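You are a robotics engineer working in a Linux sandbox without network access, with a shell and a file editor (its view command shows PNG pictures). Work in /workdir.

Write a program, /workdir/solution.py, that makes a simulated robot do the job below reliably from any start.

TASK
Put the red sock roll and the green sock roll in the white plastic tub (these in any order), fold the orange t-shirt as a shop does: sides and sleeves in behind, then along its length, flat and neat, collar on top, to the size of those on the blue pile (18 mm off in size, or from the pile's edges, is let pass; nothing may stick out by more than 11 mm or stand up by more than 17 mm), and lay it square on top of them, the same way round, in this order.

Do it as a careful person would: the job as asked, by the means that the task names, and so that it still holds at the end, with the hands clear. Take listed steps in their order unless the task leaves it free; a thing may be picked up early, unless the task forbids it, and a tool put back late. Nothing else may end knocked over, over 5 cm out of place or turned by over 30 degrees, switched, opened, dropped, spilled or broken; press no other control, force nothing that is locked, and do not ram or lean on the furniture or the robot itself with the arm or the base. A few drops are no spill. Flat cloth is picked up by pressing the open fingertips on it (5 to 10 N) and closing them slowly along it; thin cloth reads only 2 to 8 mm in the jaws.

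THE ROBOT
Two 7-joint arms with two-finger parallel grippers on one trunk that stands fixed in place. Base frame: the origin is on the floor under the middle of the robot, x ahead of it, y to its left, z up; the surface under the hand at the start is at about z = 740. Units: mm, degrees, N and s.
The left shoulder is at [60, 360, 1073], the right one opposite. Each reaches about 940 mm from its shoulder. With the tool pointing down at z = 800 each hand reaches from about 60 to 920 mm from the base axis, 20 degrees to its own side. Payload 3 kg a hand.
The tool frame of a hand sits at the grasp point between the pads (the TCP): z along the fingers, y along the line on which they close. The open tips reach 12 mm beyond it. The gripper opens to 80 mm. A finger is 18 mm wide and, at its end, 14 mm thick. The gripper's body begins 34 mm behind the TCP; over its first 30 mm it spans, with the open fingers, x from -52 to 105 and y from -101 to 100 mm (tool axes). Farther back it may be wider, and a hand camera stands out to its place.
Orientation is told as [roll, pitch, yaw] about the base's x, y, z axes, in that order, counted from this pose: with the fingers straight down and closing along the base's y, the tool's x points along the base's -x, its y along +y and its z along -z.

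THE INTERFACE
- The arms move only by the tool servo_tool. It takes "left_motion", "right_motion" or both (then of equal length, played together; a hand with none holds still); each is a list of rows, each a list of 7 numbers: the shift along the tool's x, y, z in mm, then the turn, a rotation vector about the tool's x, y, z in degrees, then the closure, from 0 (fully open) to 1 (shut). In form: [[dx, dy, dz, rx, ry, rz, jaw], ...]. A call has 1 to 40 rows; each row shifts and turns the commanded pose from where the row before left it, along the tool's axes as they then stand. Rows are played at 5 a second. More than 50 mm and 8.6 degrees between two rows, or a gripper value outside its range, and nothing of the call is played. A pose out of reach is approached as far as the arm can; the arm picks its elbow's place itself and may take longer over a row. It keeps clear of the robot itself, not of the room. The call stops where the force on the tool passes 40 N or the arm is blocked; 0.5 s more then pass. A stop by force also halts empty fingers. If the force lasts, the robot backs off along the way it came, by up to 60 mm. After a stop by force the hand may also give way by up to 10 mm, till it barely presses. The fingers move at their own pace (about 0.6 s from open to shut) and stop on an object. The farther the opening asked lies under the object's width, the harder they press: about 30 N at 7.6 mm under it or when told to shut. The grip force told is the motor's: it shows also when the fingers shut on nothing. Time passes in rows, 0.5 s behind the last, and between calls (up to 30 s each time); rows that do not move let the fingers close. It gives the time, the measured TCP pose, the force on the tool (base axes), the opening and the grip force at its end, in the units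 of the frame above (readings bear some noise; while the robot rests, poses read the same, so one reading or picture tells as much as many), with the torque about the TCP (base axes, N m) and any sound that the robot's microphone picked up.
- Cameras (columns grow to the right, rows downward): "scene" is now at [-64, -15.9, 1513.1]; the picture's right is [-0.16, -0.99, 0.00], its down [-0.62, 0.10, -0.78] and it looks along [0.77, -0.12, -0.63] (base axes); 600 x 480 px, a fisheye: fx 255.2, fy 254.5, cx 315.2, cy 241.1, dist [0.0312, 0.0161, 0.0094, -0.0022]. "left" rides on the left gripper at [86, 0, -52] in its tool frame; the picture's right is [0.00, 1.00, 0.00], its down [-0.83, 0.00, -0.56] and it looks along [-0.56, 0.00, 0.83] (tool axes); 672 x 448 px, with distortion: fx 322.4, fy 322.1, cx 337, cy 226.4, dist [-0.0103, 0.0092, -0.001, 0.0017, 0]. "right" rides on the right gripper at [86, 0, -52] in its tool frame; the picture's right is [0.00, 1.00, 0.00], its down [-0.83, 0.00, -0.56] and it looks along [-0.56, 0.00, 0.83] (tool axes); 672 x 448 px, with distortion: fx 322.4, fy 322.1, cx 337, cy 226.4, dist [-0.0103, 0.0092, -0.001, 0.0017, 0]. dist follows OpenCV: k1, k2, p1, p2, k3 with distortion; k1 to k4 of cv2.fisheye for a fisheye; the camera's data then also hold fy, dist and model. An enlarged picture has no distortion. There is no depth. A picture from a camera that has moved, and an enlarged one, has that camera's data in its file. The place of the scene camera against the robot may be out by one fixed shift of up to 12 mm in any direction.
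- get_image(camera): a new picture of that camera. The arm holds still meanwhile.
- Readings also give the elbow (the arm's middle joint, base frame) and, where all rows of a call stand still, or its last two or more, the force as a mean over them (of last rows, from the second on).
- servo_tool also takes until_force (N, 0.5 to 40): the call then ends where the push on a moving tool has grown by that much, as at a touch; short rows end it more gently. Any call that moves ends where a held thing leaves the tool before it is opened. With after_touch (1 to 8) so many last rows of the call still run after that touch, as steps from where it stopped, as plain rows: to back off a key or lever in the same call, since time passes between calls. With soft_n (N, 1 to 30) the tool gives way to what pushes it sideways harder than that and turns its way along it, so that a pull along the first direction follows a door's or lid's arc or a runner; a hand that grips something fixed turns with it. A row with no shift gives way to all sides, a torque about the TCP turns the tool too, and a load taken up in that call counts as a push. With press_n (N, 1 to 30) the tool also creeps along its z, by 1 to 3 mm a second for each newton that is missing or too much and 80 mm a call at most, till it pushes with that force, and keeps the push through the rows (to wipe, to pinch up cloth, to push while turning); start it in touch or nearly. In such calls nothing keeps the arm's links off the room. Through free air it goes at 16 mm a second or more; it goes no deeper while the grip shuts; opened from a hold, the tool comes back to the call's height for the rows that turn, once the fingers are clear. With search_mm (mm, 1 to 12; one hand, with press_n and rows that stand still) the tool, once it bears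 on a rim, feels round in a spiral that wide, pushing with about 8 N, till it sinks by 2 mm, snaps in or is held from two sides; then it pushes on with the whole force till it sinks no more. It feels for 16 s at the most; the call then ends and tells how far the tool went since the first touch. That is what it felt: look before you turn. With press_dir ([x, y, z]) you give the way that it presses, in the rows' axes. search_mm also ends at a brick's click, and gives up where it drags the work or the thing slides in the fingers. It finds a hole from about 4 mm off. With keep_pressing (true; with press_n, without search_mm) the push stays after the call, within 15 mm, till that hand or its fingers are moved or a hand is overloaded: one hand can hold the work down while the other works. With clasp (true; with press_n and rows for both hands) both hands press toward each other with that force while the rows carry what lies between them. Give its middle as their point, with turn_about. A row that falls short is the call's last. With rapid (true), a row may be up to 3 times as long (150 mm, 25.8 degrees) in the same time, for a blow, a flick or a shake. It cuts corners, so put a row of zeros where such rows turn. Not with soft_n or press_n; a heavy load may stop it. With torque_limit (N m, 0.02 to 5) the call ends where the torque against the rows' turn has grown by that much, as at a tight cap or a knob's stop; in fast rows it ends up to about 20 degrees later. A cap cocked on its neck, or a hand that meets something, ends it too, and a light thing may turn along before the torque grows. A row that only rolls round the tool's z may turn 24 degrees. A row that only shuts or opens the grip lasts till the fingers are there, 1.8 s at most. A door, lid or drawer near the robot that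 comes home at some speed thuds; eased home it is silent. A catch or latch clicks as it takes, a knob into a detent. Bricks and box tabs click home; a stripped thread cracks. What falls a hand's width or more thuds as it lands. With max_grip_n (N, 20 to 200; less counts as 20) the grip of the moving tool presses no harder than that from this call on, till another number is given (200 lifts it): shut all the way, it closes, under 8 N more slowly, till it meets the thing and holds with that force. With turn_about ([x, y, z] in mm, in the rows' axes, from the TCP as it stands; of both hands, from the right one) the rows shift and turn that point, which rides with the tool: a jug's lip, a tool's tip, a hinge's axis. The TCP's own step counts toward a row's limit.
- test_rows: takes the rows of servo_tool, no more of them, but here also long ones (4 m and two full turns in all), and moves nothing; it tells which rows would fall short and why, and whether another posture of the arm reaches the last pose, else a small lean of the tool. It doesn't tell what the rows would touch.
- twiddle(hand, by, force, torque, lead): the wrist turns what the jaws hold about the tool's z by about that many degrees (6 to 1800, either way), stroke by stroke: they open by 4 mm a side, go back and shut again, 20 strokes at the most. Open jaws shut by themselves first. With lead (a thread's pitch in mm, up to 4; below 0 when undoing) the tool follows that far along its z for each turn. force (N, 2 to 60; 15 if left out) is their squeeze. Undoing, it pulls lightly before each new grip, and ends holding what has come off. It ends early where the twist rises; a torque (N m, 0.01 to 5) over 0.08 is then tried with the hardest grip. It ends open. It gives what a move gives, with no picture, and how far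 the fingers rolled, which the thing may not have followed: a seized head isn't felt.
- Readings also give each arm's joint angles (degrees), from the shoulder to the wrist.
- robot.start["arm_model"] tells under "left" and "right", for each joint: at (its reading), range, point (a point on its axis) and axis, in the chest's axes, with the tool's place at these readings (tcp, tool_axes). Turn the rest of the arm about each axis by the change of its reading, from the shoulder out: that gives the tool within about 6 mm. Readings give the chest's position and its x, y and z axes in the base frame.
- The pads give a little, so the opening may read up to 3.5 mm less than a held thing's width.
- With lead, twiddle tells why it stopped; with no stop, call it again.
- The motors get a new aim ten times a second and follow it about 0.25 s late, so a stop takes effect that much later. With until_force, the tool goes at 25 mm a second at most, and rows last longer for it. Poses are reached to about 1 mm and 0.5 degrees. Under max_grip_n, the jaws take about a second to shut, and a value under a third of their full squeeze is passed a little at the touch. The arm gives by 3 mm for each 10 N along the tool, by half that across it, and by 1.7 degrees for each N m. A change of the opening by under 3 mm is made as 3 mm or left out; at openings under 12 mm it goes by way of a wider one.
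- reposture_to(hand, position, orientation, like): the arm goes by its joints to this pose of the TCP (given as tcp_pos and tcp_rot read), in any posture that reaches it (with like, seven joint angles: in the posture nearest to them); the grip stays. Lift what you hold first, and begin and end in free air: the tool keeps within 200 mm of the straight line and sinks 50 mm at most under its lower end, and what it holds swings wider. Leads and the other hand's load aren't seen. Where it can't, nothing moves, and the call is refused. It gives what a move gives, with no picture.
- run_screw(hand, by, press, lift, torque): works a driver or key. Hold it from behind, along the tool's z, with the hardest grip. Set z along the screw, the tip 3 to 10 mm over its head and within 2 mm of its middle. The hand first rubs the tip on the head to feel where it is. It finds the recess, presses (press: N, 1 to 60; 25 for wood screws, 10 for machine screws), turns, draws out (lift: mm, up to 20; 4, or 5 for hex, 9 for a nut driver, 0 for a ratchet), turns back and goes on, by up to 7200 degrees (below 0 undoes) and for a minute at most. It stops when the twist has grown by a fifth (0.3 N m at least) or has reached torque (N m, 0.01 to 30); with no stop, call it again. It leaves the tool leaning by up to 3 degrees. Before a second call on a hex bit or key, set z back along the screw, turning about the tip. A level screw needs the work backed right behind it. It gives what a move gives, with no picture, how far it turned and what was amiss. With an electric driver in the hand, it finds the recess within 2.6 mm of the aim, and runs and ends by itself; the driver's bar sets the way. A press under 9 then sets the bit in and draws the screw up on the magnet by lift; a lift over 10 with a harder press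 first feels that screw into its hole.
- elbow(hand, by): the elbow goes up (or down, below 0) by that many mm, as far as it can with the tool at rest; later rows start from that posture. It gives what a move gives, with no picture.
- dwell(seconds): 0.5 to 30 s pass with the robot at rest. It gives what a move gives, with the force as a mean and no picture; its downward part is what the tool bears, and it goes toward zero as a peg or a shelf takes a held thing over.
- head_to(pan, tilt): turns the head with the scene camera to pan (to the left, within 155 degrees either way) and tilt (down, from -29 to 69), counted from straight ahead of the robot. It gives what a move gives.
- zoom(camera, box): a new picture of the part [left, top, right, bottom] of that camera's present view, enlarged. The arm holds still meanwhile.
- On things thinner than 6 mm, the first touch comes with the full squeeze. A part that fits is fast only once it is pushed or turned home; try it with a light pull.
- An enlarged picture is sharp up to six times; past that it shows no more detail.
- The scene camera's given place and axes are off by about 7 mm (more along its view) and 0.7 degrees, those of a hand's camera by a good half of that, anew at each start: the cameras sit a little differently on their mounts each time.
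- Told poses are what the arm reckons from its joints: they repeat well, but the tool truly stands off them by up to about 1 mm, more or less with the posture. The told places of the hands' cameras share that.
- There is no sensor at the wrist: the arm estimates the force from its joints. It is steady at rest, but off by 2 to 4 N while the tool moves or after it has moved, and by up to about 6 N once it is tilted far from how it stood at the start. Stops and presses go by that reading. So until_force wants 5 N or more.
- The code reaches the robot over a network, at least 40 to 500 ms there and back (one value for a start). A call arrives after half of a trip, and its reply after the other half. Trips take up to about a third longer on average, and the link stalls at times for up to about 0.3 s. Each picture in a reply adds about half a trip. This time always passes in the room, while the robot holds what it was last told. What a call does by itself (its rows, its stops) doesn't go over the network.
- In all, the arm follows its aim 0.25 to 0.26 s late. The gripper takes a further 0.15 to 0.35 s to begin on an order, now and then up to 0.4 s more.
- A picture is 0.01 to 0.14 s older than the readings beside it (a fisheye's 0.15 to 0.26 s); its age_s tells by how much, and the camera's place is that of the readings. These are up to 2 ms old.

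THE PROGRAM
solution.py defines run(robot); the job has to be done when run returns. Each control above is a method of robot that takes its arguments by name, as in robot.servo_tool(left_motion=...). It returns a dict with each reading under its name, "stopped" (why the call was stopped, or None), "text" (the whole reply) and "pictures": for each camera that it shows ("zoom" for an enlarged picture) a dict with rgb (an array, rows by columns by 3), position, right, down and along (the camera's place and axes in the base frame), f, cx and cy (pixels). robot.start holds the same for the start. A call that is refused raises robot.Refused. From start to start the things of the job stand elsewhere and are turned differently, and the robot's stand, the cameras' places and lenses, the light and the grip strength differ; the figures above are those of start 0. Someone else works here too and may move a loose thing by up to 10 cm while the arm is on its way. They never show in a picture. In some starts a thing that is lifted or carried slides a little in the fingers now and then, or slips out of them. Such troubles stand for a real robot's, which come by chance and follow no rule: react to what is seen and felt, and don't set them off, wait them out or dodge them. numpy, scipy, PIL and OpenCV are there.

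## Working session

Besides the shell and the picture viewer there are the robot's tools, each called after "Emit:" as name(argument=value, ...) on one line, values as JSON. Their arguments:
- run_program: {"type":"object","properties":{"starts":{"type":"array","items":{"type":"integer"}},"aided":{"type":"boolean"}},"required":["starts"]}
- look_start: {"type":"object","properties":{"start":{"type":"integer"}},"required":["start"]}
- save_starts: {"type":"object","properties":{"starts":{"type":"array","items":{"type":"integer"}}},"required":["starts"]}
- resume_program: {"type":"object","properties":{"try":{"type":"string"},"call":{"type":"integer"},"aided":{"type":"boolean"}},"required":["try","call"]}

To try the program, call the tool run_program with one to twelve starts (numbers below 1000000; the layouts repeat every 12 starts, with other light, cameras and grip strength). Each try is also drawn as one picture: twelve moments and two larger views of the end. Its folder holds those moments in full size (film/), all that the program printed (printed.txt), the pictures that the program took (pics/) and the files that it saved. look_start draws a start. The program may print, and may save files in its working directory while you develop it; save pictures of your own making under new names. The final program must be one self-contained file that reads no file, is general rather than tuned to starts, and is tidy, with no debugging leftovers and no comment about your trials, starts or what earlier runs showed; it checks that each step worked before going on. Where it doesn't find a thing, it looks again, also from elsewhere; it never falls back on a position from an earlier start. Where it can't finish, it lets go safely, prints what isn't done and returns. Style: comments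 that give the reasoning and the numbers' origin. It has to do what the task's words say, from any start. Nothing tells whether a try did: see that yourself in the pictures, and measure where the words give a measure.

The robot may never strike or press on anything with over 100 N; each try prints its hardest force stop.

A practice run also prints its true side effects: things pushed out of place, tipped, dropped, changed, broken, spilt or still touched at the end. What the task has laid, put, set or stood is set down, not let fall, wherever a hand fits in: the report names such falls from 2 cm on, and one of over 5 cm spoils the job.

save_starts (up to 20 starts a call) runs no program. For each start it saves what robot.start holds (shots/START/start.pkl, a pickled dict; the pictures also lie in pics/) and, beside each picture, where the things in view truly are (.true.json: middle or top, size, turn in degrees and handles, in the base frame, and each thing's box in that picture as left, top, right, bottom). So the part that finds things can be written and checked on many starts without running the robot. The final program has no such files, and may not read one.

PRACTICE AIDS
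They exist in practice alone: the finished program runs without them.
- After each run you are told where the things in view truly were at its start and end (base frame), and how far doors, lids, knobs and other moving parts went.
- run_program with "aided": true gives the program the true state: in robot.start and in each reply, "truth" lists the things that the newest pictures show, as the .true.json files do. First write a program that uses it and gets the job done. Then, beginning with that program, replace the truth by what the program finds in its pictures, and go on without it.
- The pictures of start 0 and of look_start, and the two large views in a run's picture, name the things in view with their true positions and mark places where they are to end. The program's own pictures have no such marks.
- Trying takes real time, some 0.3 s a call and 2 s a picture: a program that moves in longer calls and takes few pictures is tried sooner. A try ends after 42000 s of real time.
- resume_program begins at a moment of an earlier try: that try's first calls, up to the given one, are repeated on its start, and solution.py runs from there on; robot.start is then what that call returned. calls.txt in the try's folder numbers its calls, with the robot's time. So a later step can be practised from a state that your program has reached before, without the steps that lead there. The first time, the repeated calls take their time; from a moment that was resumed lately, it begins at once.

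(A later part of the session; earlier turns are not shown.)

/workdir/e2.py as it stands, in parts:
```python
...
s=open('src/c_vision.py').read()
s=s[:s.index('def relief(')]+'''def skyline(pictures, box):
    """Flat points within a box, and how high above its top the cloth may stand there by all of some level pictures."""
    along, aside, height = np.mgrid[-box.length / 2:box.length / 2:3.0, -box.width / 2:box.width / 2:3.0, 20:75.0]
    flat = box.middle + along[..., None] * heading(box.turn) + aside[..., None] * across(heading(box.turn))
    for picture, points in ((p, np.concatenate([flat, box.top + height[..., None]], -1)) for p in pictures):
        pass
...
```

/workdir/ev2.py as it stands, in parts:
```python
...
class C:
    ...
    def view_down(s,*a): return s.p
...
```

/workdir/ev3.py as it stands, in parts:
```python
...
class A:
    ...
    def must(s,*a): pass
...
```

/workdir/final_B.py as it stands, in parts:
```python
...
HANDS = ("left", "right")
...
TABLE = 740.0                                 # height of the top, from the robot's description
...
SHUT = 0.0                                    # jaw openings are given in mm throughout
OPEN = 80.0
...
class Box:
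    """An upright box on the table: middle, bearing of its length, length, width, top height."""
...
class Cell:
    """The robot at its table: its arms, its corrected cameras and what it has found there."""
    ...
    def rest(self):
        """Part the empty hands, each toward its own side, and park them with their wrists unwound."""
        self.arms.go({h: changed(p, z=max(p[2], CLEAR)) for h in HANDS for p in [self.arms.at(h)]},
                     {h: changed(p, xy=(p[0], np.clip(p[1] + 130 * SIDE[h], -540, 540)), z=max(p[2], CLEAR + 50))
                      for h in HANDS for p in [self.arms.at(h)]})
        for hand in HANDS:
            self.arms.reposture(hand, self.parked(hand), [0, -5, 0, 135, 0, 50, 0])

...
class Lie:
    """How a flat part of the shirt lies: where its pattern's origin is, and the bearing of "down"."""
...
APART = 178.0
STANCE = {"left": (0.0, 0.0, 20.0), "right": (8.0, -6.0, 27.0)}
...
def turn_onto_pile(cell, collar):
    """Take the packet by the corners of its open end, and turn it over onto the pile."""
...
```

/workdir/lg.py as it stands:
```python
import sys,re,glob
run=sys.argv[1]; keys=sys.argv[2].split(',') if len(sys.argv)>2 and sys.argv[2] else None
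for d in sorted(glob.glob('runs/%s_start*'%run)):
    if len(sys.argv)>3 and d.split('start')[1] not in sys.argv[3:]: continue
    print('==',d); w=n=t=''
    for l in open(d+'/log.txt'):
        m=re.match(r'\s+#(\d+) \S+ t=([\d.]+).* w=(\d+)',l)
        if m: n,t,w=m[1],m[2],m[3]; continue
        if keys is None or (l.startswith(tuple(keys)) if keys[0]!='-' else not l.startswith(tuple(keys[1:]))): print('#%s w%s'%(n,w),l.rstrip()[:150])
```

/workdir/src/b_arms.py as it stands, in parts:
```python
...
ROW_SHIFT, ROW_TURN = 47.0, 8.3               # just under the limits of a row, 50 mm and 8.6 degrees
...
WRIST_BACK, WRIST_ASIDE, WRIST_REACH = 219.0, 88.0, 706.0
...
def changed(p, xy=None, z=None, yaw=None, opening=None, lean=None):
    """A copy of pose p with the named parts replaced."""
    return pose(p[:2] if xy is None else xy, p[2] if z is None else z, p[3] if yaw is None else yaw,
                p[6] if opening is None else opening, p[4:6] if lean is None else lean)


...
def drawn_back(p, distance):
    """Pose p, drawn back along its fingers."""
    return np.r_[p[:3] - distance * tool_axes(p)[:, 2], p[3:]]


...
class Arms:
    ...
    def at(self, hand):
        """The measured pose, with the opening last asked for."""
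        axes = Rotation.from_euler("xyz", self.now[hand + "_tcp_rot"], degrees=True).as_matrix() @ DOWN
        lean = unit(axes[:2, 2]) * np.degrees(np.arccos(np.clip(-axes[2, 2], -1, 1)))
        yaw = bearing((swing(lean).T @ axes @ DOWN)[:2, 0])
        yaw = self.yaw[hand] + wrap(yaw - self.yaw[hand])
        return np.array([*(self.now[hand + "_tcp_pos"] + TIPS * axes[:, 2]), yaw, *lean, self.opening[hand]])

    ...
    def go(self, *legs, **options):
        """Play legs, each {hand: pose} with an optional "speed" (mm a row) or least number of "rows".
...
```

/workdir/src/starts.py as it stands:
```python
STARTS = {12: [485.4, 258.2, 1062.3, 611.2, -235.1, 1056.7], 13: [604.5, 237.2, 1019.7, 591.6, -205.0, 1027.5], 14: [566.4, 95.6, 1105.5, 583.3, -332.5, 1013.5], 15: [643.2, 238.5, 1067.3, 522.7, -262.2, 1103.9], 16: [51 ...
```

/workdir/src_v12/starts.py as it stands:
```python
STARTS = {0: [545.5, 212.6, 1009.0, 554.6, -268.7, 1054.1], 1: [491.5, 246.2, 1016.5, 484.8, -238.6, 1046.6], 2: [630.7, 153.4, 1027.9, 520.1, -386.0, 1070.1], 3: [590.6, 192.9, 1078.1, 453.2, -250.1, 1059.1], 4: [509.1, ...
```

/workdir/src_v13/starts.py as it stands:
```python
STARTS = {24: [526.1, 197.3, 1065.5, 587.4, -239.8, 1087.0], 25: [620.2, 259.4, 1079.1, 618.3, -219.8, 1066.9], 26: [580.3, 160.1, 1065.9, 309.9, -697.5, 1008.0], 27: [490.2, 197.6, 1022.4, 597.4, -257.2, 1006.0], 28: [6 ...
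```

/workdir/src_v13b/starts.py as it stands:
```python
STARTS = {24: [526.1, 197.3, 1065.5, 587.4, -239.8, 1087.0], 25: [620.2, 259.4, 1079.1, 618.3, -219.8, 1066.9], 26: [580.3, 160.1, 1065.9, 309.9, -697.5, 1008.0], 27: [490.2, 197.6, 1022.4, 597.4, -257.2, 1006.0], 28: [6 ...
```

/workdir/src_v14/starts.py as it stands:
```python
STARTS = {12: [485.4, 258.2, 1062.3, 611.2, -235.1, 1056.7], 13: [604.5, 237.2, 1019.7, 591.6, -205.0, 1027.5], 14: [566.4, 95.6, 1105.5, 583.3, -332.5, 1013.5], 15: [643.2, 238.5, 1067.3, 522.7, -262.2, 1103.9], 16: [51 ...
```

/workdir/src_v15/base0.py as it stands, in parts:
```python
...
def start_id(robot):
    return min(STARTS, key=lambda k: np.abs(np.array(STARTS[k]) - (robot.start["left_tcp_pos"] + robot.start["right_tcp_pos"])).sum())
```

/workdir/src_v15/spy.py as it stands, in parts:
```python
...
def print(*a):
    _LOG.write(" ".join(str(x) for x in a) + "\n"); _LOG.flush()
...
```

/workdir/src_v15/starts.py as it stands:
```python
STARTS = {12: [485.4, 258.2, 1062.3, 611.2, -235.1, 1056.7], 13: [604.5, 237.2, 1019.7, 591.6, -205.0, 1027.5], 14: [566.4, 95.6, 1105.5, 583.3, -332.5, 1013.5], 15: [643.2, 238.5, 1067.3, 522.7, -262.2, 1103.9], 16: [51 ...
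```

View /workdir/view/a.png

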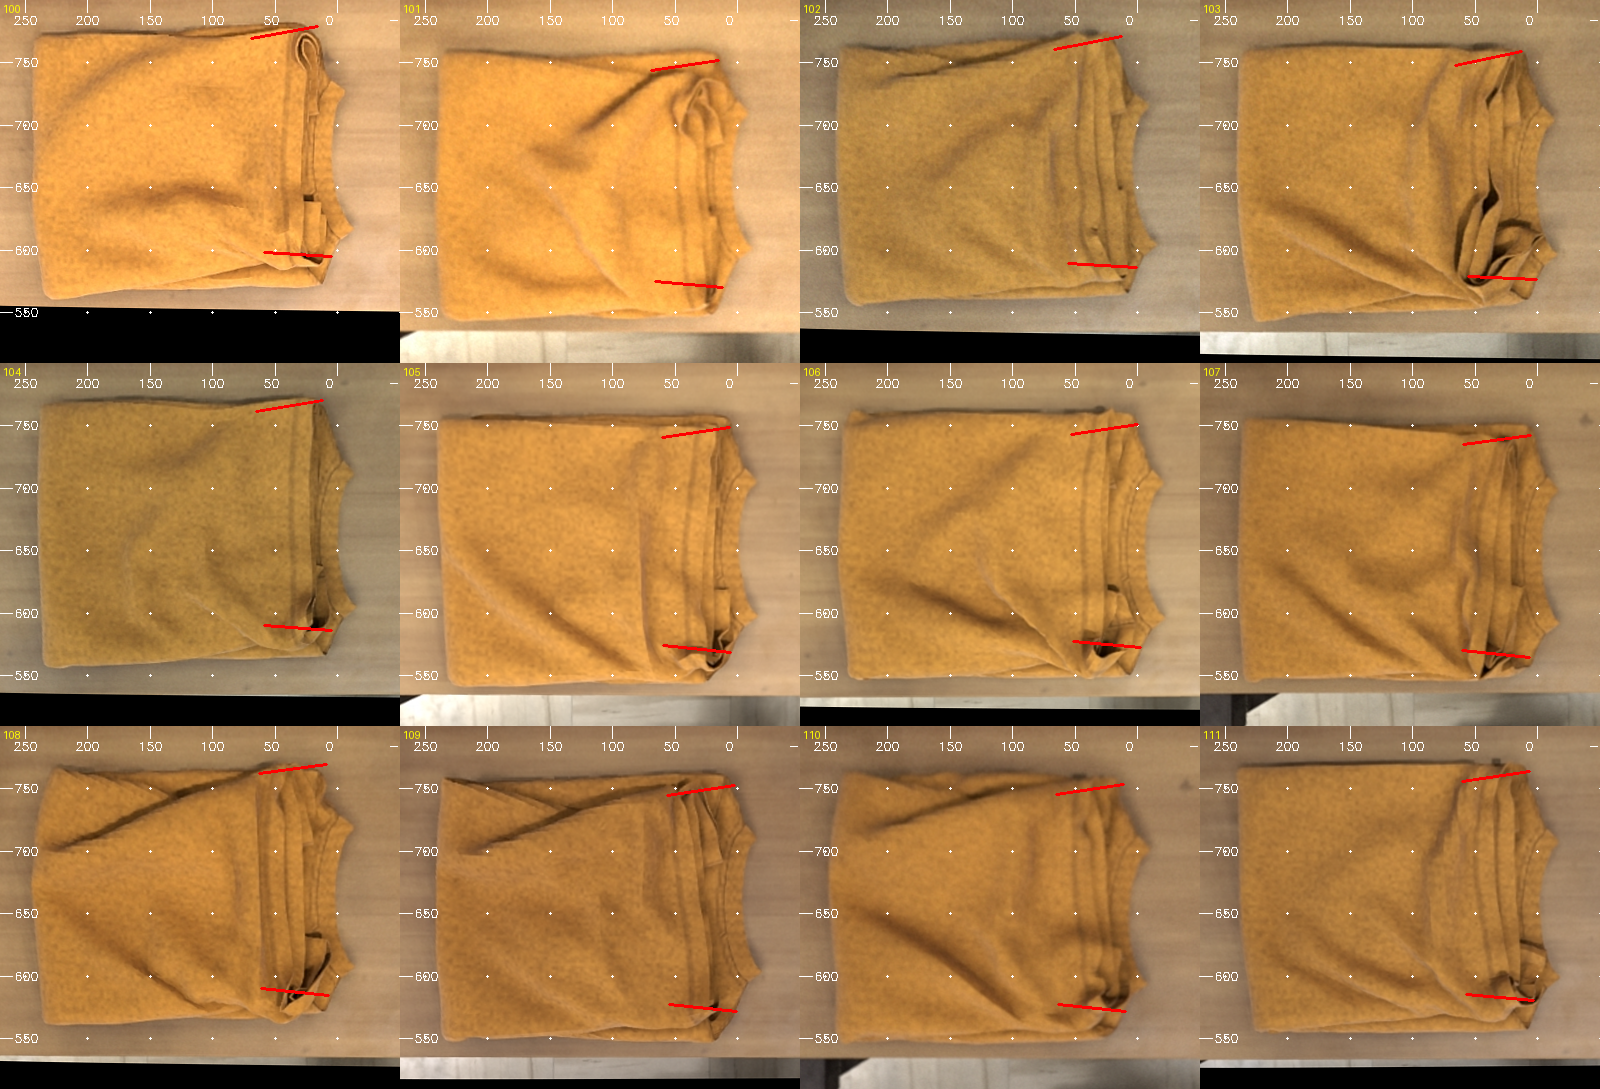

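```bash
cd /workdir && python3 lg.py 027 "The shirt,stacked,CUTOFF,DONE,FAILED,opening,neat" | cut -c1-118 | awk '/stacked/{if(p)next;p=1;print;next} /neat/{if(p==1){print;p=2};next} {p=0;print}' | head -90; python3 -c "
exec(open('src/starts.py').read()); print(sorted(STARTS))"; cat layouts.py | head -20
```

```text
== runs/027_start24
#117 w4310 The shirt is taken up again: FORCED at fold_in_half
#236 w10745 stacked [[ 686.  -202.4] 0.5 241x231] [[ 682.9 -199.3] 3.8 232x208] 110.0
#236 w10745 neat [[ 686.  -202.4] 0.5 241x231] 217.654 214.654 21.193 15.361
#236 w10745 The shirt is taken up again: the folded shirt's edges are not straight
#292 w15286 The shirt is taken up again: the shirt does not lie open
#314 w16522 CUTOFF
== runs/027_start25
#134 w4958 The shirt is taken up again: FORCED at bring_pile
#171 w7626 opening the shirt: the shirt is not in view
#255 w15492 The shirt is taken up again: the shirt does not lie open
#278 w16598 CUTOFF
== runs/027_start26
#175 w6372 stacked [[ 687.8 -197. ] -0.6 232x213] [[ 674.7 -208.9] 5.9 231x210] 128.0
#175 w6372 neat [[ 687.8 -197. ] -0.6 232x213] 226.886 208.426 3.18 8.445
#235 w8094 The shirt is taken up again: a part of the folded shirt stands up
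#303 w10467 opening the shirt: the shirt slipped out of the fingers
#365 w15314 opening the shirt: a pinch caught no cloth
#380 w15911 opening the shirt: a pinch caught no cloth
#394 w16683 CUTOFF
== runs/027_start27
#161 w6522 stacked [[ 684.9 -208.5] 2.5 236x221] [[ 681.1 -211.8] 4.8 231x208] 0.0
#161 w6522 neat [[ 684.9 -208.5] 2.5 236x221] 230.607 214.49 4.362 19.214
#216 w7917 The shirt is taken up again: a part of the folded shirt stands up
#278 w11941 The shirt is taken up again: the far side is not folded as it should be
#341 w16716 CUTOFF
== runs/027_start28
#105 w4220 The shirt is taken up again: FORCED at fold_in_half
#220 w9536 stacked [[ 678.3 -210.6] 5.4 245x212] [[ 676.  -213.9] 4.9 232x209] 0.0
#220 w9536 neat [[ 678.3 -210.6] 5.4 245x212] 240.312 209.665 3.271 10.417
#280 w11309 The shirt is taken up again: a part of the folded shirt stands up
#339 w15527 The shirt is taken up again: the shirt does not lie open
#362 w16545 CUTOFF
== runs/027_start29
#168 w6127 stacked [[ 684.1 -201.2] 4.6 242x213] [[ 680.3 -206.4] 4.6 233x209] 15.0
#168 w6127 neat [[ 684.1 -201.2] 4.6 242x213] 238.941 205.957 5.861 12.769
#232 w7897 The shirt is taken up again: a part of the folded shirt stands up
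#367 w15656 stacked [[ 686.1 -209.5] -0.7 241x212] [[ 677.1 -213.4] 3.4 232x208] 0.0
#367 w15656 neat [[ 686.1 -209.5] -0.7 241x212] 229.2 207.642 9.525 10.275
#387 w16520 CUTOFF
== runs/027_start30
#190 w6544 stacked [[ 697.8 -195. ] 0.0 234x212] [[ 689.5 -201.2] 4.1 231x205] 0.0
#190 w6544 neat [[ 697.8 -195. ] 0.0 234x212] 231.75 207.0 3.0 6.0
#262 w7931 DONE
#366 w16515 CUTOFF
== runs/027_start31
#135 w5576 The shirt is taken up again: FORCED at bring_pile
#181 w8933 opening the shirt: the shirt slipped out of the fingers
#240 w14638 The shirt is taken up again: the shirt does not lie open
#276 w16683 CUTOFF
== runs/027_start32
#169 w7001 stacked [[ 715.  -209.2] 0.0 232x213] [[ 686.1 -212.7] 2.6 230x206] 1137.0
#169 w7001 neat [[ 715.  -209.2] 0.0 232x213] 226.5 208.5 4.5 13.5
#169 w7001 The shirt is taken up again: the shirt does not lie square on the pile
#292 w13226 stacked [[ 686.3 -215.9] 2.6 237x223] [[ 686.4 -212.2] 3.0 232x207] 0.0
#292 w13226 neat [[ 686.3 -215.9] 2.6 237x223] 229.518 217.72 6.52 12.435
#348 w15117 The shirt is taken up again: a part of the folded shirt stands up
#380 w16570 CUTOFF
== runs/027_start33
#192 w8650 stacked [[ 689.5 -183.8] 0.0 244x213] [[ 684.1 -189.5] 4.6 231x208] 0.0
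#192 w8650 neat [[ 689.5 -183.8] 0.0 244x213] 234.75 208.5 8.25 21.0
#256 w10752 The shirt is taken up again: FORCED at pat_flat
#323 w16600 CUTOFF
== runs/027_start34
#322 w7892 stacked [[ 676.1 -185.1] -2.7 247x209] [[ 672.9 -191.5] 2.8 229x205] 0.0
#322 w7892 neat [[ 676.1 -185.1] -2.7 247x209] 240.729 205.198 4.495 10.559
#391 w9332 The shirt is taken up again: a part of the folded shirt stands up
#437 w12094 opening the shirt: a move was cut short: stopped in row 24 (right hand): the force on the tool passed its 
#485 w16515 CUTOFF
== runs/027_start35
#179 w6192 stacked [[ 680.3 -200.2] 5.4 243x222] [[ 677.4 -203. ] 5.6 231x208] 0.0
#179 w6192 neat [[ 680.3 -200.2] 5.4 243x222] 239.778 218.009 2.053 14.688
#223 w7106 The shirt is taken up again: a part of the folded shirt stands up
#353 w16651 CUTOFF
[12, 13, 14, 15, 16, 17, 18, 19, 24, 25, 26, 27, 28, 29, 30, 31, 32, 33, 34, 35]
import json, numpy as np
key={'red sock roll':'red','green sock roll':'green','tub':'tub','basket':'basket','pile':'blue'}
L={}
for s in range(12):
    T=[]
    for cam in ('scene','left','right'): T+=json.load(open(f'/workdir/shots/{s}/pics/000_{cam}.true.json'))['things']
    L[s]={}
    for n,k in key.items():
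        t=sorted([t for t in T if k in t['name']],key=lambda t:-t.get('centre',t.get('top'))[2])
        if t: L[s][n]=(*t[0].get('centre',t[0].get('top'))[:2],t[0]['yaw'])
    if s==0: T0=T
if __name__=='__main__':
    for t in T0[:8]: print(json.dumps(t)[:500])
    for s in L: print(s,' '.join('%s %s'%(n[:3],np.round(v).astype(int).tolist()) for n,v in L[s].items()))
```

```bash
cd /workdir && python3 lg.py 028 "The shirt,stacked,CUTOFF,DONE,FAILED,opening,variant" | cut -c1-118 | awk '/stacked/{if(p)next;p=1;print;next} {p=0;print}' | head -70
```

```text
== runs/028_start34
== runs/028_start36
== runs/028_start37
== runs/028_start38
== runs/028_start39
== runs/028_start40
== runs/028_start41
== runs/028_start42
== runs/028_start43
== runs/028_start44
== runs/028_start45
== runs/028_start47
```

```bash
cd /workdir && for d in runs/027_start*; do echo -n "${d##*t} "; awk '/^ +#[0-9]+ /{match($0,/t=[0-9.]+/); t=substr($0,RSTART+2,RLENGTH-2); match($0,/ w=[0-9]+/); w=substr($0,RSTART+3,RLENGTH-3); next} /^The shirt|^CUTOFF|^far/{printf "%s %d/%d | ", $1, t, w}' $d/log.txt; echo; done; python3 lg.py 028 "" 36 | head -30; sed -n 1,200p src/x22.py | head -40; python3 layouts.py | tail -12
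```

```text
24 far 284/3902 | The 305/4310 | far 452/7871 | The 635/10745 | The 785/15286 | CUTOFF 836/16522 | 
25 far 269/3901 | The 335/4958 | The 649/15492 | CUTOFF 692/16598 | 
26 far 286/4082 | The 530/8094 | CUTOFF 914/16683 | 
27 far 236/3580 | The 459/7917 | far 623/11941 | The 623/11941 | CUTOFF 777/16716 | 
28 far 250/3849 | The 269/4220 | far 396/7059 | The 636/11309 | The 787/15527 | CUTOFF 830/16545 | 
29 far 251/3785 | The 481/7897 | far 677/12601 | CUTOFF 853/16520 | 
30 far 314/4120 | CUTOFF 853/16515 | 
31 far 289/4208 | The 364/5576 | The 646/14638 | CUTOFF 731/16683 | 
32 far 262/4030 | The 421/7001 | far 582/10489 | The 806/15117 | CUTOFF 881/16570 | 
33 far 318/4411 | The 653/10752 | CUTOFF 853/16600 | 
34 far 496/4718 | The 751/9332 | CUTOFF 994/16515 | 
35 far 275/3742 | The 483/7106 | far 780/15199 | CUTOFF 835/16651 | 
== runs/028_start36
#22 w111 sock [[ 623.8 -195.4] -79.4 68x40] [[ 760.7 -195.4] 81.6 76x66] [623.0, -190.0, 755.0, 101.0, 5.0, -26.0, 76.0] 1.0
#38 w211 sock [[ 757.6 -196.4] 81.0 69x42] [759.0, -190.0, 755.0, 81.0, -4.0, -26.0, 76.0] 1.0
#57 w341 side [[ 693.9 -391.5] 15.3 233x210]
#59 w346 side [[ 693.9 -391.5] 15.3 233x210]
#61 w351 side [[ 693.9 -391.5] 15.3 233x210]
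#67 w381 heap [[733.2 370.3] -9.1 311x236]


def note(what, *a):
    print(what, *[("[%s %.1f m%.1f]" % (x.origin, x.turn, x.misfit)) if isinstance(x, Lie) else "[%s %.1f %.0fx%.0f]" % (x.middle, x.turn, x.length, x.width) if isinstance(x, Box) else str(np.round(np.array(x, float), 3 if np.size(x) == 1 else 0).tolist()) for x in a])

def run(robot):
    cell = Cell(robot)
    cell.survey()
    try:
        put_socks_away(cell)
    except Trouble as t:
        print("FAILED", t)
    cell.rest()
    pile = cell.boxes["pile"]
    cell.view_down("right", pile.middle, pile.top + 40)
    for turn in pile.turn + np.array([-25.0, 0.0, 25.0]):
        cell.view_from("right", pose(pile.middle - 175 * heading(turn), pile.top + 67, turn, OPEN, 55 * heading(turn)))
        note("side", pile)
    cell.travel(right=pose(pile.middle, pile.top + 80, pile.turn, SHUT))
    cell.rest()
    b = cell.boxes["basket"]
    cell.view_from("left", pose(b.middle - 215 * heading(0), b.top + 50, 0, OPEN, 55 * heading(0)))
    note("heap", b)
    cell.rest()
0 red [627, -194, -79] gre [760, -197, -99] tub [941, -318, -84] bas [733, 370, -99] pil [698, -389, -75]
1 red [669, -173, -75] gre [767, -191, -98] tub [917, -275, -90] bas [739, 326, -94] pil [685, -374, -83]
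2 red [624, -332, -104] gre [750, -349, -94] tub [936, -455, -86] bas [708, 198, -88] pil [683, -526, -97]
3 red [621, -221, -62] gre [744, -229, -93] tub [927, -335, -83] bas [708, 292, -90] pil [693, -427, -89]
4 red [613, -292, -109] gre [747, -297, -94] tub [947, -403, -96] bas [721, 269, -101] pil [678, -482, -95]
5 red [625, -230, -109] gre [771, -240, -78] tub [920, -368, -102] bas [734, 263, -98] pil [683, -414, -87]
6 red [637, -39, -91] gre [760, -32, -113] tub [935, -177, -83] bas [713, 466, -93] pil [699, -215, -89]
7 red [656, -175, -72] gre [746, -181, -96] tub [940, -283, -90] bas [734, 317, -96] pil [698, -394, -82]
8 red [635, -121, -111] gre [737, -150, -106] tub [943, -264, -96] bas [735, 398, -87] pil [699, -315, -89]
9 red [640, -228, -105] gre [754, -268, -98] tub [937, -328, -93] bas [720, 309, -85] pil [698, -431, -88]
10 red [655, -141, -112] gre [777, -132, -106] tub [909, -249, -92] bas [719, 414, -81]
11 red [615, -332, -116] gre [757, -322, -107] tub [941, -440, -83] bas [720, 227, -94] pil [681, -510, -89]
```

```bash
cd /workdir && cat > src/x26.py <<'EOF'

def note(what, *a): pass
HEAD = False
def which(robot):
    for n, p in STARTS.items():
        if np.linalg.norm(np.array(p) - np.r_[robot.start["left_tcp_pos"], robot.start["right_tcp_pos"]]) < 2: return n
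ORDER = [12, 24, 13, 25, 19, 31, 32, 33, 34, 15, 27, 28]
class FakeSight:
    def __init__(s, shift): s.shift = shift
    def edge(s, lie, side, a, b): return np.array([side * 103.4 + s.shift] * 2)
    def ends(s, lie, aside): return np.array([-127.0, 124.0])
class Done(Exception): pass
def pinch(cell, plies=4, **grips):
    arms = cell.arms
    def above(height, speed):
        return {**{h: drawn_back(p, height) for h, p in grips.items()}, "speed": speed}
    print("grips", *[np.round(p, 1) for p in grips.values()])
    arms.must(above(85, ROW_SHIFT), above(35, 25), above(8, 14))
    arms.must({h: changed(drawn_back(p, 2), opening=SHUT) for h, p in grips.items()})
    return {h: p[6] for h, p in grips.items()}
_n = [0]
def carry(cell, *legs, **k):
    cell.arms.must(*legs)
    _n[0] += 1
    if _n[0] == 2: raise Done()
def left_behind(*a): return False
def run(robot):
    global see_packet, WRIST_REACH, APART
    i = ORDER.index(which(robot)); v = i // 2
    shift = -8.0 if v == 1 else 0.0
    if v == 2: WRIST_REACH -= 8
    if v == 3: STANCE["right"] = (8.0, -6.0, 30.0)
    if v == 4: STANCE["right"] = (2.0, -6.0, 27.0)
    if v == 5: APART = 186.0
    cell = Cell(robot); cell.front = cell.arms.front = 530.0
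    cell.rest()
    cell.boxes["pile"] = Box((678, -215), 3, 231, 208, 781.0)
    for x, y, t in [[(673.2, 118, 92.8), (680, 118, 90), (640, 112, 89)], [(669, 118, 93), (688, 120, 93), (664, 132, 93)]][i % 2]:
        box = Box((x, y), t, 253, 211, TABLE); lie = Lie(box.middle, t)
        see_packet = lambda c, collar: (FakeSight(shift), box, lie)
        _n[0] = 0
        try:
            cell.view_down("left", box.middle, TABLE + 40)
            turn_onto_pile(cell, Lie(lie.at((0, -130.0)), 90.0))
        except Done:
            print("RESULT v%d" % v, x, y, t, "ok")
        except Trouble as e:
            print("RESULT v%d" % v, x, y, t, "FAILED at carry", _n[0], [l for l in cell.arms.now["text"].split("\n") if "reach" in l or "stop" in l][:2])
        cell.arms.go({h: changed(cell.arms.at(h), opening=OPEN) for h in HANDS})
        cell.rest()
    raise SystemError("probe over")
EOF
./build.sh src/starts.py src/x26.py
```

```text
(no output)
```

Emit:
run_program(starts=[12,24,13,25,19,31,32,33,34,15,27,28], aided=true)

```text
start 12: the program crashed; ended at 99 s after 45 calls; force stops 0; side effects: none; picture: runs/032_start12/film.png
truly, at the start (base frame, mm): red sock roll middle [627.0, -194.0, 762.0], turned -79.0 degrees; tub top [941.0, -318.0, 744.0], turned -84.0 degrees; green sock roll middle [760.0, -197.0, 762.0], turned -99.0 degrees; orange t-shirt middle [735.0, 362.0, 769.0], its own corners (two of the hem, then the upper outer ends) [[723.0, 277.0, 746.0], [768.0, 355.0, 758.0], [633.0, 356.0, 745.0], [806.0, 336.0, 745.0]], the middle of its top edge [659.0, 440.0, 747.0], 19% lying open; folded blue t-shirt middle [698.0, -389.0, 771.0], turned -75.0 degrees; folded blue t-shirt middle [705.0, -393.0, 750.0], turned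 -77.0 degrees; grey laundry basket middle [733.0, 370.0, 770.0], turned -99.0 degrees
truly, at the end (base frame, mm): red sock roll middle [627.0, -194.0, 762.0], turned -79.0 degrees; tub top [941.0, -318.0, 744.0], turned -84.0 degrees; green sock roll middle [760.0, -197.0, 762.0], turned -99.0 degrees; orange t-shirt middle [735.0, 362.0, 769.0], its own corners (two of the hem, then the upper outer ends) [[723.0, 277.0, 746.0], [768.0, 355.0, 758.0], [633.0, 356.0, 745.0], [806.0, 336.0, 745.0]], the middle of its top edge [659.0, 440.0, 747.0], 19% lying open; folded blue t-shirt middle [698.0, -389.0, 771.0], turned -75.0 degrees; folded blue t-shirt middle [705.0, -393.0, 750.0], turned -77.0 degrees; grey laundry basket middle [733.0, 370.0, 770.0], turned -99.0 degrees
Traceback (most recent call last):
  File "solution.py", line 1879, in run
    _run(spy)
    ~~~~^^^^^
  File "solution.py", line 1819, in run
    raise SystemError("probe over")
SystemError: probe over

start 24: the program crashed; ended at 113 s after 45 calls; force stops 0; side effects: none; picture: runs/032_start24/film.png
truly, at the start (base frame, mm): red sock roll middle [627.0, -194.0, 762.0], turned -79.0 degrees; tub top [941.0, -318.0, 744.0], turned -84.0 degrees; green sock roll middle [760.0, -197.0, 762.0], turned -99.0 degrees; orange t-shirt middle [735.0, 362.0, 769.0], its own corners (two of the hem, then the upper outer ends) [[723.0, 277.0, 746.0], [768.0, 355.0, 758.0], [633.0, 356.0, 745.0], [806.0, 336.0, 745.0]], the middle of its top edge [659.0, 440.0, 747.0], 19% lying open; folded blue t-shirt middle [698.0, -389.0, 771.0], turned -75.0 degrees; folded blue t-shirt middle [705.0, -393.0, 750.0], turned -77.0 degrees; grey laundry basket middle [733.0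, 370.0, 770.0], turned -99.0 degrees
truly, at the end (base frame, mm): red sock roll middle [627.0, -194.0, 762.0], turned -79.0 degrees; tub top [941.0, -318.0, 744.0], turned -84.0 degrees; green sock roll middle [760.0, -197.0, 762.0], turned -99.0 degrees; orange t-shirt middle [735.0, 362.0, 769.0], its own corners (two of the hem, then the upper outer ends) [[723.0, 277.0, 746.0], [768.0, 355.0, 758.0], [633.0, 356.0, 745.0], [806.0, 336.0, 745.0]], the middle of its top edge [659.0, 440.0, 747.0], 19% lying open; folded blue t-shirt middle [698.0, -389.0, 771.0], turned -75.0 degrees; folded blue t-shirt middle [705.0, -393.0, 750.0], turned -77.0 degrees; grey laundry basket middle [733.0, 370.0, 770.0], turned -99.0 degrees
Traceback (most recent call last):
  File "solution.py", line 1879, in run
    _run(spy)
    ~~~~^^^^^
  File "solution.py", line 1819, in run
    raise SystemError("probe over")
SystemError: probe over

start 13: the program crashed; ended at 124 s after 48 calls; force stops 0; side effects: none; picture: runs/032_start13/film.png
truly, at the start (base frame, mm): red sock roll middle [669.0, -173.0, 762.0], turned -75.0 degrees; tub top [917.0, -275.0, 744.0], turned -90.0 degrees; green sock roll middle [767.0, -191.0, 762.0], turned -98.0 degrees; orange t-shirt middle [742.0, 318.0, 769.0], its own corners (two of the hem, then the upper outer ends) [[737.0, 233.0, 746.0], [774.0, 314.0, 758.0], [641.0, 304.0, 745.0], [814.0, 297.0, 745.0]], the middle of its top edge [660.0, 390.0, 747.0], 19% lying open; grey laundry basket middle [739.0, 326.0, 770.0], turned -94.0 degrees; folded blue t-shirt middle [685.0, -374.0, 771.0], turned -83.0 degrees; folded blue t-shirt middle [692.0, -378.0, 750.0], turned -86.0 degrees; white plastic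 tub middle [917.0, -275.0, 762.0], turned -90.0 degrees
truly, at the end (base frame, mm): red sock roll middle [669.0, -173.0, 762.0], turned -75.0 degrees; tub top [917.0, -275.0, 744.0], turned -90.0 degrees; green sock roll middle [767.0, -191.0, 762.0], turned -98.0 degrees; orange t-shirt middle [742.0, 318.0, 769.0], its own corners (two of the hem, then the upper outer ends) [[737.0, 233.0, 746.0], [774.0, 314.0, 758.0], [641.0, 304.0, 745.0], [814.0, 297.0, 745.0]], the middle of its top edge [660.0, 390.0, 747.0], 19% lying open; folded blue t-shirt middle [685.0, -374.0, 771.0], turned -83.0 degrees; folded blue t-shirt middle [692.0, -378.0, 750.0], turned -86.0 degrees; grey laundry basket middle [739.0, 326.0, 770.0], turned -94.0 degrees
Traceback (most recent call last):
  File "solution.py", line 1879, in run
    _run(spy)
    ~~~~^^^^^
  File "solution.py", line 1819, in run
    raise SystemError("probe over")
SystemError: probe over

start 25: the program crashed; ended at 102 s after 45 calls; force stops 0; side effects: none; picture: runs/032_start25/film.png
truly, at the start (base frame, mm): red sock roll middle [669.0, -173.0, 762.0], turned -75.0 degrees; tub top [917.0, -275.0, 744.0], turned -90.0 degrees; green sock roll middle [767.0, -191.0, 762.0], turned -98.0 degrees; orange t-shirt middle [742.0, 318.0, 769.0], its own corners (two of the hem, then the upper outer ends) [[737.0, 233.0, 746.0], [774.0, 314.0, 758.0], [641.0, 304.0, 745.0], [814.0, 297.0, 745.0]], the middle of its top edge [660.0, 390.0, 747.0], 19% lying open; folded blue t-shirt middle [685.0, -374.0, 771.0], turned -83.0 degrees; grey laundry basket middle [739.0, 326.0, 770.0], turned -94.0 degrees; folded blue t-shirt middle [692.0, -378.0, 750.0], turned -86.0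 degrees; white plastic tub middle [917.0, -275.0, 762.0], turned -90.0 degrees
truly, at the end (base frame, mm): red sock roll middle [669.0, -173.0, 762.0], turned -75.0 degrees; tub top [917.0, -275.0, 744.0], turned -90.0 degrees; green sock roll middle [767.0, -191.0, 762.0], turned -98.0 degrees; orange t-shirt middle [742.0, 318.0, 769.0], its own corners (two of the hem, then the upper outer ends) [[737.0, 233.0, 746.0], [774.0, 314.0, 758.0], [641.0, 304.0, 745.0], [814.0, 297.0, 745.0]], the middle of its top edge [660.0, 390.0, 747.0], 19% lying open; folded blue t-shirt middle [685.0, -374.0, 771.0], turned -83.0 degrees; folded blue t-shirt middle [692.0, -378.0, 750.0], turned -86.0 degrees; grey laundry basket middle [739.0, 326.0, 770.0], turned -94.0 degrees
Traceback (most recent call last):
  File "solution.py", line 1879, in run
    _run(spy)
    ~~~~^^^^^
  File "solution.py", line 1819, in run
    raise SystemError("probe over")
SystemError: probe over

start 19: the program crashed; ended at 89 s after 42 calls; force stops 0; side effects: none; picture: runs/032_start19/film.png
truly, at the start (base frame, mm): red sock roll middle [656.0, -175.0, 762.0], turned -72.0 degrees; tub top [940.0, -283.0, 744.0], turned -90.0 degrees; green sock roll middle [746.0, -181.0, 762.0], turned -96.0 degrees; orange t-shirt middle [736.0, 309.0, 769.0], its own corners (two of the hem, then the upper outer ends) [[728.0, 224.0, 746.0], [769.0, 304.0, 758.0], [635.0, 298.0, 745.0], [808.0, 286.0, 745.0]], the middle of its top edge [657.0, 384.0, 747.0], 19% lying open; grey laundry basket middle [734.0, 317.0, 770.0], turned -96.0 degrees; folded blue t-shirt middle [698.0, -394.0, 771.0], turned -82.0 degrees; folded blue t-shirt middle [705.0, -399.0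, 750.0], turned -85.0 degrees
truly, at the end (base frame, mm): red sock roll middle [656.0, -175.0, 762.0], turned -72.0 degrees; tub top [940.0, -283.0, 744.0], turned -90.0 degrees; green sock roll middle [746.0, -181.0, 762.0], turned -96.0 degrees; orange t-shirt middle [736.0, 309.0, 769.0], its own corners (two of the hem, then the upper outer ends) [[728.0, 224.0, 746.0], [769.0, 304.0, 758.0], [635.0, 298.0, 745.0], [808.0, 286.0, 745.0]], the middle of its top edge [657.0, 384.0, 747.0], 19% lying open; folded blue t-shirt middle [698.0, -394.0, 771.0], turned -82.0 degrees; folded blue t-shirt middle [705.0, -399.0, 750.0], turned -85.0 degrees; grey laundry basket middle [734.0, 317.0, 770.0], turned -96.0 degrees
Traceback (most recent call last):
  File "solution.py", line 1879, in run
    _run(spy)
    ~~~~^^^^^
  File "solution.py", line 1819, in run
    raise SystemError("probe over")
SystemError: probe over

start 31: the program crashed; ended at 112 s after 45 calls; force stops 0; side effects: none; picture: runs/032_start31/film.png
truly, at the start (base frame, mm): red sock roll middle [656.0, -175.0, 762.0], turned -72.0 degrees; tub top [940.0, -283.0, 744.0], turned -90.0 degrees; green sock roll middle [746.0, -181.0, 762.0], turned -96.0 degrees; orange t-shirt middle [736.0, 309.0, 769.0], its own corners (two of the hem, then the upper outer ends) [[728.0, 224.0, 746.0], [769.0, 304.0, 758.0], [635.0, 298.0, 745.0], [808.0, 286.0, 745.0]], the middle of its top edge [657.0, 384.0, 747.0], 19% lying open; folded blue t-shirt middle [698.0, -394.0, 771.0], turned -82.0 degrees; folded blue t-shirt middle [705.0, -399.0, 750.0], turned -85.0 degrees; grey laundry basket middle [734.0, 317.0, 770.0], turned -96.0 degrees
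truly, at the end (base frame, mm): red sock roll middle [656.0, -175.0, 762.0], turned -72.0 degrees; tub top [940.0, -283.0, 744.0], turned -90.0 degrees; green sock roll middle [746.0, -181.0, 762.0], turned -96.0 degrees; orange t-shirt middle [736.0, 309.0, 769.0], its own corners (two of the hem, then the upper outer ends) [[728.0, 224.0, 746.0], [769.0, 304.0, 758.0], [635.0, 298.0, 745.0], [808.0, 286.0, 745.0]], the middle of its top edge [657.0, 384.0, 747.0], 19% lying open; folded blue t-shirt middle [698.0, -394.0, 771.0], turned -82.0 degrees; folded blue t-shirt middle [705.0, -399.0, 750.0], turned -85.0 degrees; grey laundry basket middle [734.0, 317.0, 770.0], turned -96.0 degrees
Traceback (most recent call last):
  File "solution.py", line 1879, in run
    _run(spy)
    ~~~~^^^^^
  File "solution.py", line 1819, in run
    raise SystemError("probe over")
SystemError: probe over

start 32: the program crashed; ended at 108 s after 48 calls; force stops 0; side effects: none; picture: runs/032_start32/film.png
truly, at the start (base frame, mm): red sock roll middle [635.0, -121.0, 762.0], turned -111.0 degrees; tub top [943.0, -264.0, 744.0], turned -96.0 degrees; green sock roll middle [737.0, -150.0, 762.0], turned -106.0 degrees; orange t-shirt middle [738.0, 391.0, 769.0], its own corners (two of the hem, then the upper outer ends) [[744.0, 305.0, 746.0], [771.0, 391.0, 758.0], [640.0, 363.0, 745.0], [813.0, 379.0, 745.0]], the middle of its top edge [648.0, 452.0, 747.0], 19% lying open; folded blue t-shirt middle [699.0, -315.0, 771.0], turned -89.0 degrees; folded blue t-shirt middle [705.0, -320.0, 750.0], turned -91.0 degrees; grey laundry basket middle [735.0, 398.0, 770.0], turned -87.0 degrees; white plastic tub middle [943.0, -264.0, 762.0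], turned -96.0 degrees
truly, at the end (base frame, mm): red sock roll middle [635.0, -121.0, 762.0], turned -111.0 degrees; tub top [943.0, -264.0, 744.0], turned -96.0 degrees; green sock roll middle [737.0, -150.0, 762.0], turned -106.0 degrees; orange t-shirt middle [738.0, 391.0, 769.0], its own corners (two of the hem, then the upper outer ends) [[744.0, 305.0, 746.0], [771.0, 391.0, 758.0], [640.0, 363.0, 745.0], [813.0, 379.0, 745.0]], the middle of its top edge [648.0, 452.0, 747.0], 19% lying open; grey laundry basket middle [735.0, 398.0, 770.0], turned -87.0 degrees; folded blue t-shirt middle [699.0, -315.0, 771.0], turned -89.0 degrees; folded blue t-shirt middle [705.0, -320.0, 750.0], turned -91.0 degrees
Traceback (most recent call last):
  File "solution.py", line 1879, in run
    _run(spy)
    ~~~~^^^^^
  File "solution.py", line 1819, in run
    raise SystemError("probe over")
SystemError: probe over

start 33: the program crashed; ended at 115 s after 45 calls; force stops 0; side effects: none; picture: runs/032_start33/film.png
truly, at the start (base frame, mm): red sock roll middle [640.0, -228.0, 762.0], turned -105.0 degrees; tub top [937.0, -328.0, 744.0], turned -93.0 degrees; green sock roll middle [754.0, -268.0, 762.0], turned -98.0 degrees; orange t-shirt middle [724.0, 301.0, 769.0], its own corners (two of the hem, then the upper outer ends) [[732.0, 216.0, 746.0], [756.0, 302.0, 758.0], [626.0, 271.0, 745.0], [798.0, 292.0, 745.0]], the middle of its top edge [631.0, 360.0, 747.0], 19% lying open; grey laundry basket middle [720.0, 309.0, 770.0], turned -85.0 degrees
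truly, at the end (base frame, mm): red sock roll middle [640.0, -228.0, 762.0], turned -105.0 degrees; tub top [937.0, -328.0, 744.0], turned -93.0 degrees; green sock roll middle [754.0, -268.0, 762.0], turned -98.0 degrees; orange t-shirt middle [724.0, 301.0, 769.0], its own corners (two of the hem, then the upper outer ends) [[732.0, 216.0, 746.0], [756.0, 302.0, 758.0], [626.0, 271.0, 745.0], [798.0, 292.0, 745.0]], the middle of its top edge [631.0, 360.0, 747.0], 19% lying open; folded blue t-shirt middle [698.0, -431.0, 771.0], turned -88.0 degrees; folded blue t-shirt middle [705.0, -437.0, 750.0], turned -90.0 degrees; grey laundry basket middle [720.0, 309.0, 770.0], turned -85.0 degrees
Traceback (most recent call last):
  File "solution.py", line 1879, in run
    _run(spy)
    ~~~~^^^^^
  File "solution.py", line 1819, in run
    raise SystemError("probe over")
SystemError: probe over

start 34: the program crashed; ended at 98 s after 45 calls; force stops 0; side effects: none; picture: runs/032_start34/film.png
truly, at the start (base frame, mm): red sock roll middle [655.0, -141.0, 762.0], turned -112.0 degrees; tub top [909.0, -249.0, 744.0], turned -92.0 degrees; green sock roll middle [777.0, -132.0, 762.0], turned -106.0 degrees; orange t-shirt middle [724.0, 407.0, 769.0], its own corners (two of the hem, then the upper outer ends) [[737.0, 322.0, 746.0], [756.0, 410.0, 758.0], [628.0, 370.0, 745.0], [799.0, 402.0, 745.0]], the middle of its top edge [628.0, 458.0, 747.0], 19% lying open; folded blue t-shirt middle [677.0, -334.0, 771.0], turned -90.0 degrees; folded blue t-shirt middle [683.0, -340.0, 750.0], turned -93.0 degrees; grey laundry basket middle [719.0, 414.0, 770.0], turned -81.0 degrees; white plastic tub middle [909.0, -249.0, 762.0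], turned -92.0 degrees
truly, at the end (base frame, mm): red sock roll middle [655.0, -141.0, 762.0], turned -112.0 degrees; tub top [909.0, -249.0, 744.0], turned -92.0 degrees; green sock roll middle [777.0, -132.0, 762.0], turned -106.0 degrees; orange t-shirt middle [724.0, 407.0, 769.0], its own corners (two of the hem, then the upper outer ends) [[737.0, 322.0, 746.0], [756.0, 410.0, 758.0], [628.0, 370.0, 745.0], [799.0, 402.0, 745.0]], the middle of its top edge [628.0, 458.0, 747.0], 19% lying open; grey laundry basket middle [719.0, 414.0, 770.0], turned -81.0 degrees; folded blue t-shirt middle [677.0, -334.0, 771.0], turned -90.0 degrees; folded blue t-shirt middle [683.0, -340.0, 750.0], turned -93.0 degrees
Traceback (most recent call last):
  File "solution.py", line 1879, in run
    _run(spy)
    ~~~~^^^^^
  File "solution.py", line 1819, in run
    raise SystemError("probe over")
SystemError: probe over

start 15: the program crashed; ended at 103 s after 42 calls; force stops 0; side effects: none; picture: runs/032_start15/film.png
truly, at the start (base frame, mm): red sock roll middle [621.0, -221.0, 762.0], turned -62.0 degrees; tub top [927.0, -335.0, 744.0], turned -83.0 degrees; green sock roll middle [744.0, -229.0, 762.0], turned -93.0 degrees; orange t-shirt middle [711.0, 285.0, 769.0], its own corners (two of the hem, then the upper outer ends) [[713.0, 199.0, 746.0], [744.0, 283.0, 758.0], [612.0, 262.0, 745.0], [785.0, 270.0, 745.0]], the middle of its top edge [624.0, 350.0, 747.0], 19% lying open; grey laundry basket middle [708.0, 292.0, 770.0], turned -90.0 degrees; folded blue t-shirt middle [693.0, -427.0, 771.0], turned -89.0 degrees; folded blue t-shirt middle [699.0, -432.0, 750.0], turned -92.0 degrees
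truly, at the end (base frame, mm): red sock roll middle [621.0, -221.0, 762.0], turned -62.0 degrees; tub top [927.0, -335.0, 744.0], turned -83.0 degrees; green sock roll middle [744.0, -229.0, 762.0], turned -93.0 degrees; orange t-shirt middle [711.0, 285.0, 769.0], its own corners (two of the hem, then the upper outer ends) [[713.0, 199.0, 746.0], [744.0, 283.0, 758.0], [612.0, 262.0, 745.0], [785.0, 270.0, 745.0]], the middle of its top edge [624.0, 350.0, 747.0], 19% lying open; folded blue t-shirt middle [693.0, -427.0, 771.0], turned -89.0 degrees; folded blue t-shirt middle [699.0, -432.0, 750.0], turned -92.0 degrees; grey laundry basket middle [708.0, 292.0, 770.0], turned -90.0 degrees
Traceback (most recent call last):
  File "solution.py", line 1879, in run
    _run(spy)
    ~~~~^^^^^
  File "solution.py", line 1819, in run
    raise SystemError("probe over")
SystemError: probe over

start 27: the program crashed; ended at 106 s after 48 calls; force stops 0; side effects: none; picture: runs/032_start27/film.png
truly, at the start (base frame, mm): red sock roll middle [621.0, -221.0, 762.0], turned -62.0 degrees; tub top [927.0, -335.0, 744.0], turned -83.0 degrees; green sock roll middle [744.0, -229.0, 762.0], turned -93.0 degrees; orange t-shirt middle [711.0, 285.0, 769.0], its own corners (two of the hem, then the upper outer ends) [[713.0, 199.0, 746.0], [744.0, 283.0, 758.0], [612.0, 262.0, 745.0], [785.0, 270.0, 745.0]], the middle of its top edge [624.0, 350.0, 747.0], 19% lying open; folded blue t-shirt middle [693.0, -427.0, 771.0], turned -89.0 degrees; folded blue t-shirt middle [699.0, -432.0, 750.0], turned -92.0 degrees; grey laundry basket middle [708.0, 292.0, 770.0], turned -90.0 degrees; white plastic tub middle [927.0, -335.0, 762.0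], turned -83.0 degrees
truly, at the end (base frame, mm): red sock roll middle [621.0, -221.0, 762.0], turned -62.0 degrees; tub top [927.0, -335.0, 744.0], turned -83.0 degrees; green sock roll middle [744.0, -229.0, 762.0], turned -93.0 degrees; orange t-shirt middle [711.0, 285.0, 769.0], its own corners (two of the hem, then the upper outer ends) [[713.0, 199.0, 746.0], [744.0, 283.0, 758.0], [612.0, 262.0, 745.0], [785.0, 270.0, 745.0]], the middle of its top edge [624.0, 350.0, 747.0], 19% lying open; folded blue t-shirt middle [693.0, -427.0, 771.0], turned -89.0 degrees; folded blue t-shirt middle [699.0, -432.0, 750.0], turned -92.0 degrees; grey laundry basket middle [708.0, 292.0, 770.0], turned -90.0 degrees
Traceback (most recent call last):
  File "solution.py", line 1879, in run
    _run(spy)
    ~~~~^^^^^
  File "solution.py", line 1819, in run
    raise SystemError("probe over")
SystemError: probe over

start 28: the program crashed; ended at 103 s after 45 calls; force stops 0; side effects: none; picture: runs/032_start28/film.png
truly, at the start (base frame, mm): red sock roll middle [613.0, -292.0, 762.0], turned -109.0 degrees; tub top [947.0, -403.0, 744.0], turned -96.0 degrees; green sock roll middle [747.0, -297.0, 762.0], turned -94.0 degrees; orange t-shirt middle [723.0, 261.0, 769.0], its own corners (two of the hem, then the upper outer ends) [[707.0, 177.0, 746.0], [755.0, 253.0, 758.0], [621.0, 259.0, 745.0], [792.0, 232.0, 745.0]], the middle of its top edge [650.0, 342.0, 747.0], 19% lying open; grey laundry basket middle [721.0, 269.0, 770.0], turned -101.0 degrees; folded blue t-shirt middle [678.0, -482.0, 771.0], turned -95.0 degrees; folded blue t-shirt middle [684.0, -488.0, 750.0], turned -98.0 degrees
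truly, at the end (base frame, mm): red sock roll middle [613.0, -292.0, 762.0], turned -109.0 degrees; tub top [947.0, -403.0, 744.0], turned -96.0 degrees; green sock roll middle [747.0, -297.0, 762.0], turned -94.0 degrees; orange t-shirt middle [723.0, 261.0, 769.0], its own corners (two of the hem, then the upper outer ends) [[707.0, 177.0, 746.0], [755.0, 253.0, 758.0], [621.0, 259.0, 745.0], [792.0, 232.0, 745.0]], the middle of its top edge [650.0, 342.0, 747.0], 19% lying open; folded blue t-shirt middle [678.0, -482.0, 771.0], turned -95.0 degrees; folded blue t-shirt middle [684.0, -488.0, 750.0], turned -98.0 degrees
Traceback (most recent call last):
  File "solution.py", line 1879, in run
    _run(spy)
    ~~~~^^^^^
  File "solution.py", line 1819, in run
    raise SystemError("probe over")
SystemError: probe over
```

```bash
cd /workdir && cp final_B.py solution.py; grep -h "^RESULT" runs/032_start*/log.txt | sort | cut -c1-260
```

```text
RESULT v0 640 112 89 ok
RESULT v0 664 132 93 ok
RESULT v0 669 118 93 ok
RESULT v0 673.2 118 92.8 FAILED at carry 0 ['left hand out of reach, approached as far as the arm can: row 9 (row 9: the arm would meet the other arm; short by 8.0 mm and 0.0 degrees)']
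RESULT v0 680 118 90 ok
RESULT v0 688 120 93 FAILED at carry 0 ['right hand out of reach, approached as far as the arm can: row 8 (row 8: the arm would meet the other arm; short by 13.0 mm and 0.0 degrees)']
RESULT v1 640 112 89 ok
RESULT v1 664 132 93 ok
RESULT v1 669 118 93 ok
RESULT v1 673.2 118 92.8 ok
RESULT v1 680 118 90 ok
RESULT v1 688 120 93 FAILED at carry 0 ['left hand out of reach, approached as far as the arm can: row 7 (row 7: the arm would meet the other arm; short by 9.0 mm and 0.0 degrees)']
RESULT v2 640 112 89 ok
RESULT v2 664 132 93 ok
RESULT v2 669 118 93 ok
RESULT v2 673.2 118 92.8 FAILED at carry 0 ['left hand out of reach, approached as far as the arm can: row 6 (row 6: the arm would meet the other arm; short by 9.0 mm and 0.0 degrees)']
RESULT v2 680 118 90 FAILED at carry 0 ['left hand out of reach, approached as far as the arm can: row 6 (row 6: the arm would meet the other arm; short by 9.0 mm and 0.0 degrees)']
RESULT v2 688 120 93 FAILED at carry 0 ['left hand out of reach, approached as far as the arm can: row 4 (row 4: the arm would meet the other arm; short by 24.0 mm and 0.0 degrees)']
RESULT v3 640 112 89 ok
RESULT v3 664 132 93 ok
RESULT v3 669 118 93 ok
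RESULT v3 673.2 118 92.8 ok
RESULT v3 680 118 90 ok
RESULT v3 688 120 93 FAILED at carry 0 ['left hand out of reach, approached as far as the arm can: row 6 (row 6: the arm would meet the other arm; short by 9.0 mm and 0.0 degrees)']
RESULT v4 640 112 89 ok
RESULT v4 664 132 93 ok
RESULT v4 669 118 93 FAILED at carry 0 ['left hand out of reach, approached as far as the arm can: row 9 (row 9: the arm would meet the other arm; short by 8.0 mm and 0.0 degrees)']
RESULT v4 673.2 118 92.8 FAILED at carry 0 ['left hand out of reach, approached as far as the arm can: row 8 (row 8: the arm would meet the other arm; short by 8.0 mm and 0.0 degrees)']
RESULT v4 680 118 90 ok
RESULT v4 688 120 93 FAILED at carry 0 ['left hand out of reach, approached as far as the arm can: row 7 (row 7: the arm would meet the other arm; short by 9.0 mm and 0.0 degrees)', 'right hand out of reach, approached as far as the arm can: row 7 (row 7: the 
RESULT v5 640 112 89 ok
RESULT v5 664 132 93 ok
RESULT v5 669 118 93 ok
RESULT v5 673.2 118 92.8 ok
RESULT v5 680 118 90 ok
RESULT v5 688 120 93 FAILED at carry 0 ['right hand out of reach, approached as far as the arm can: row 8 (row 8: the arm would meet the other arm; short by 13.0 mm and 0.0 degrees)']
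```

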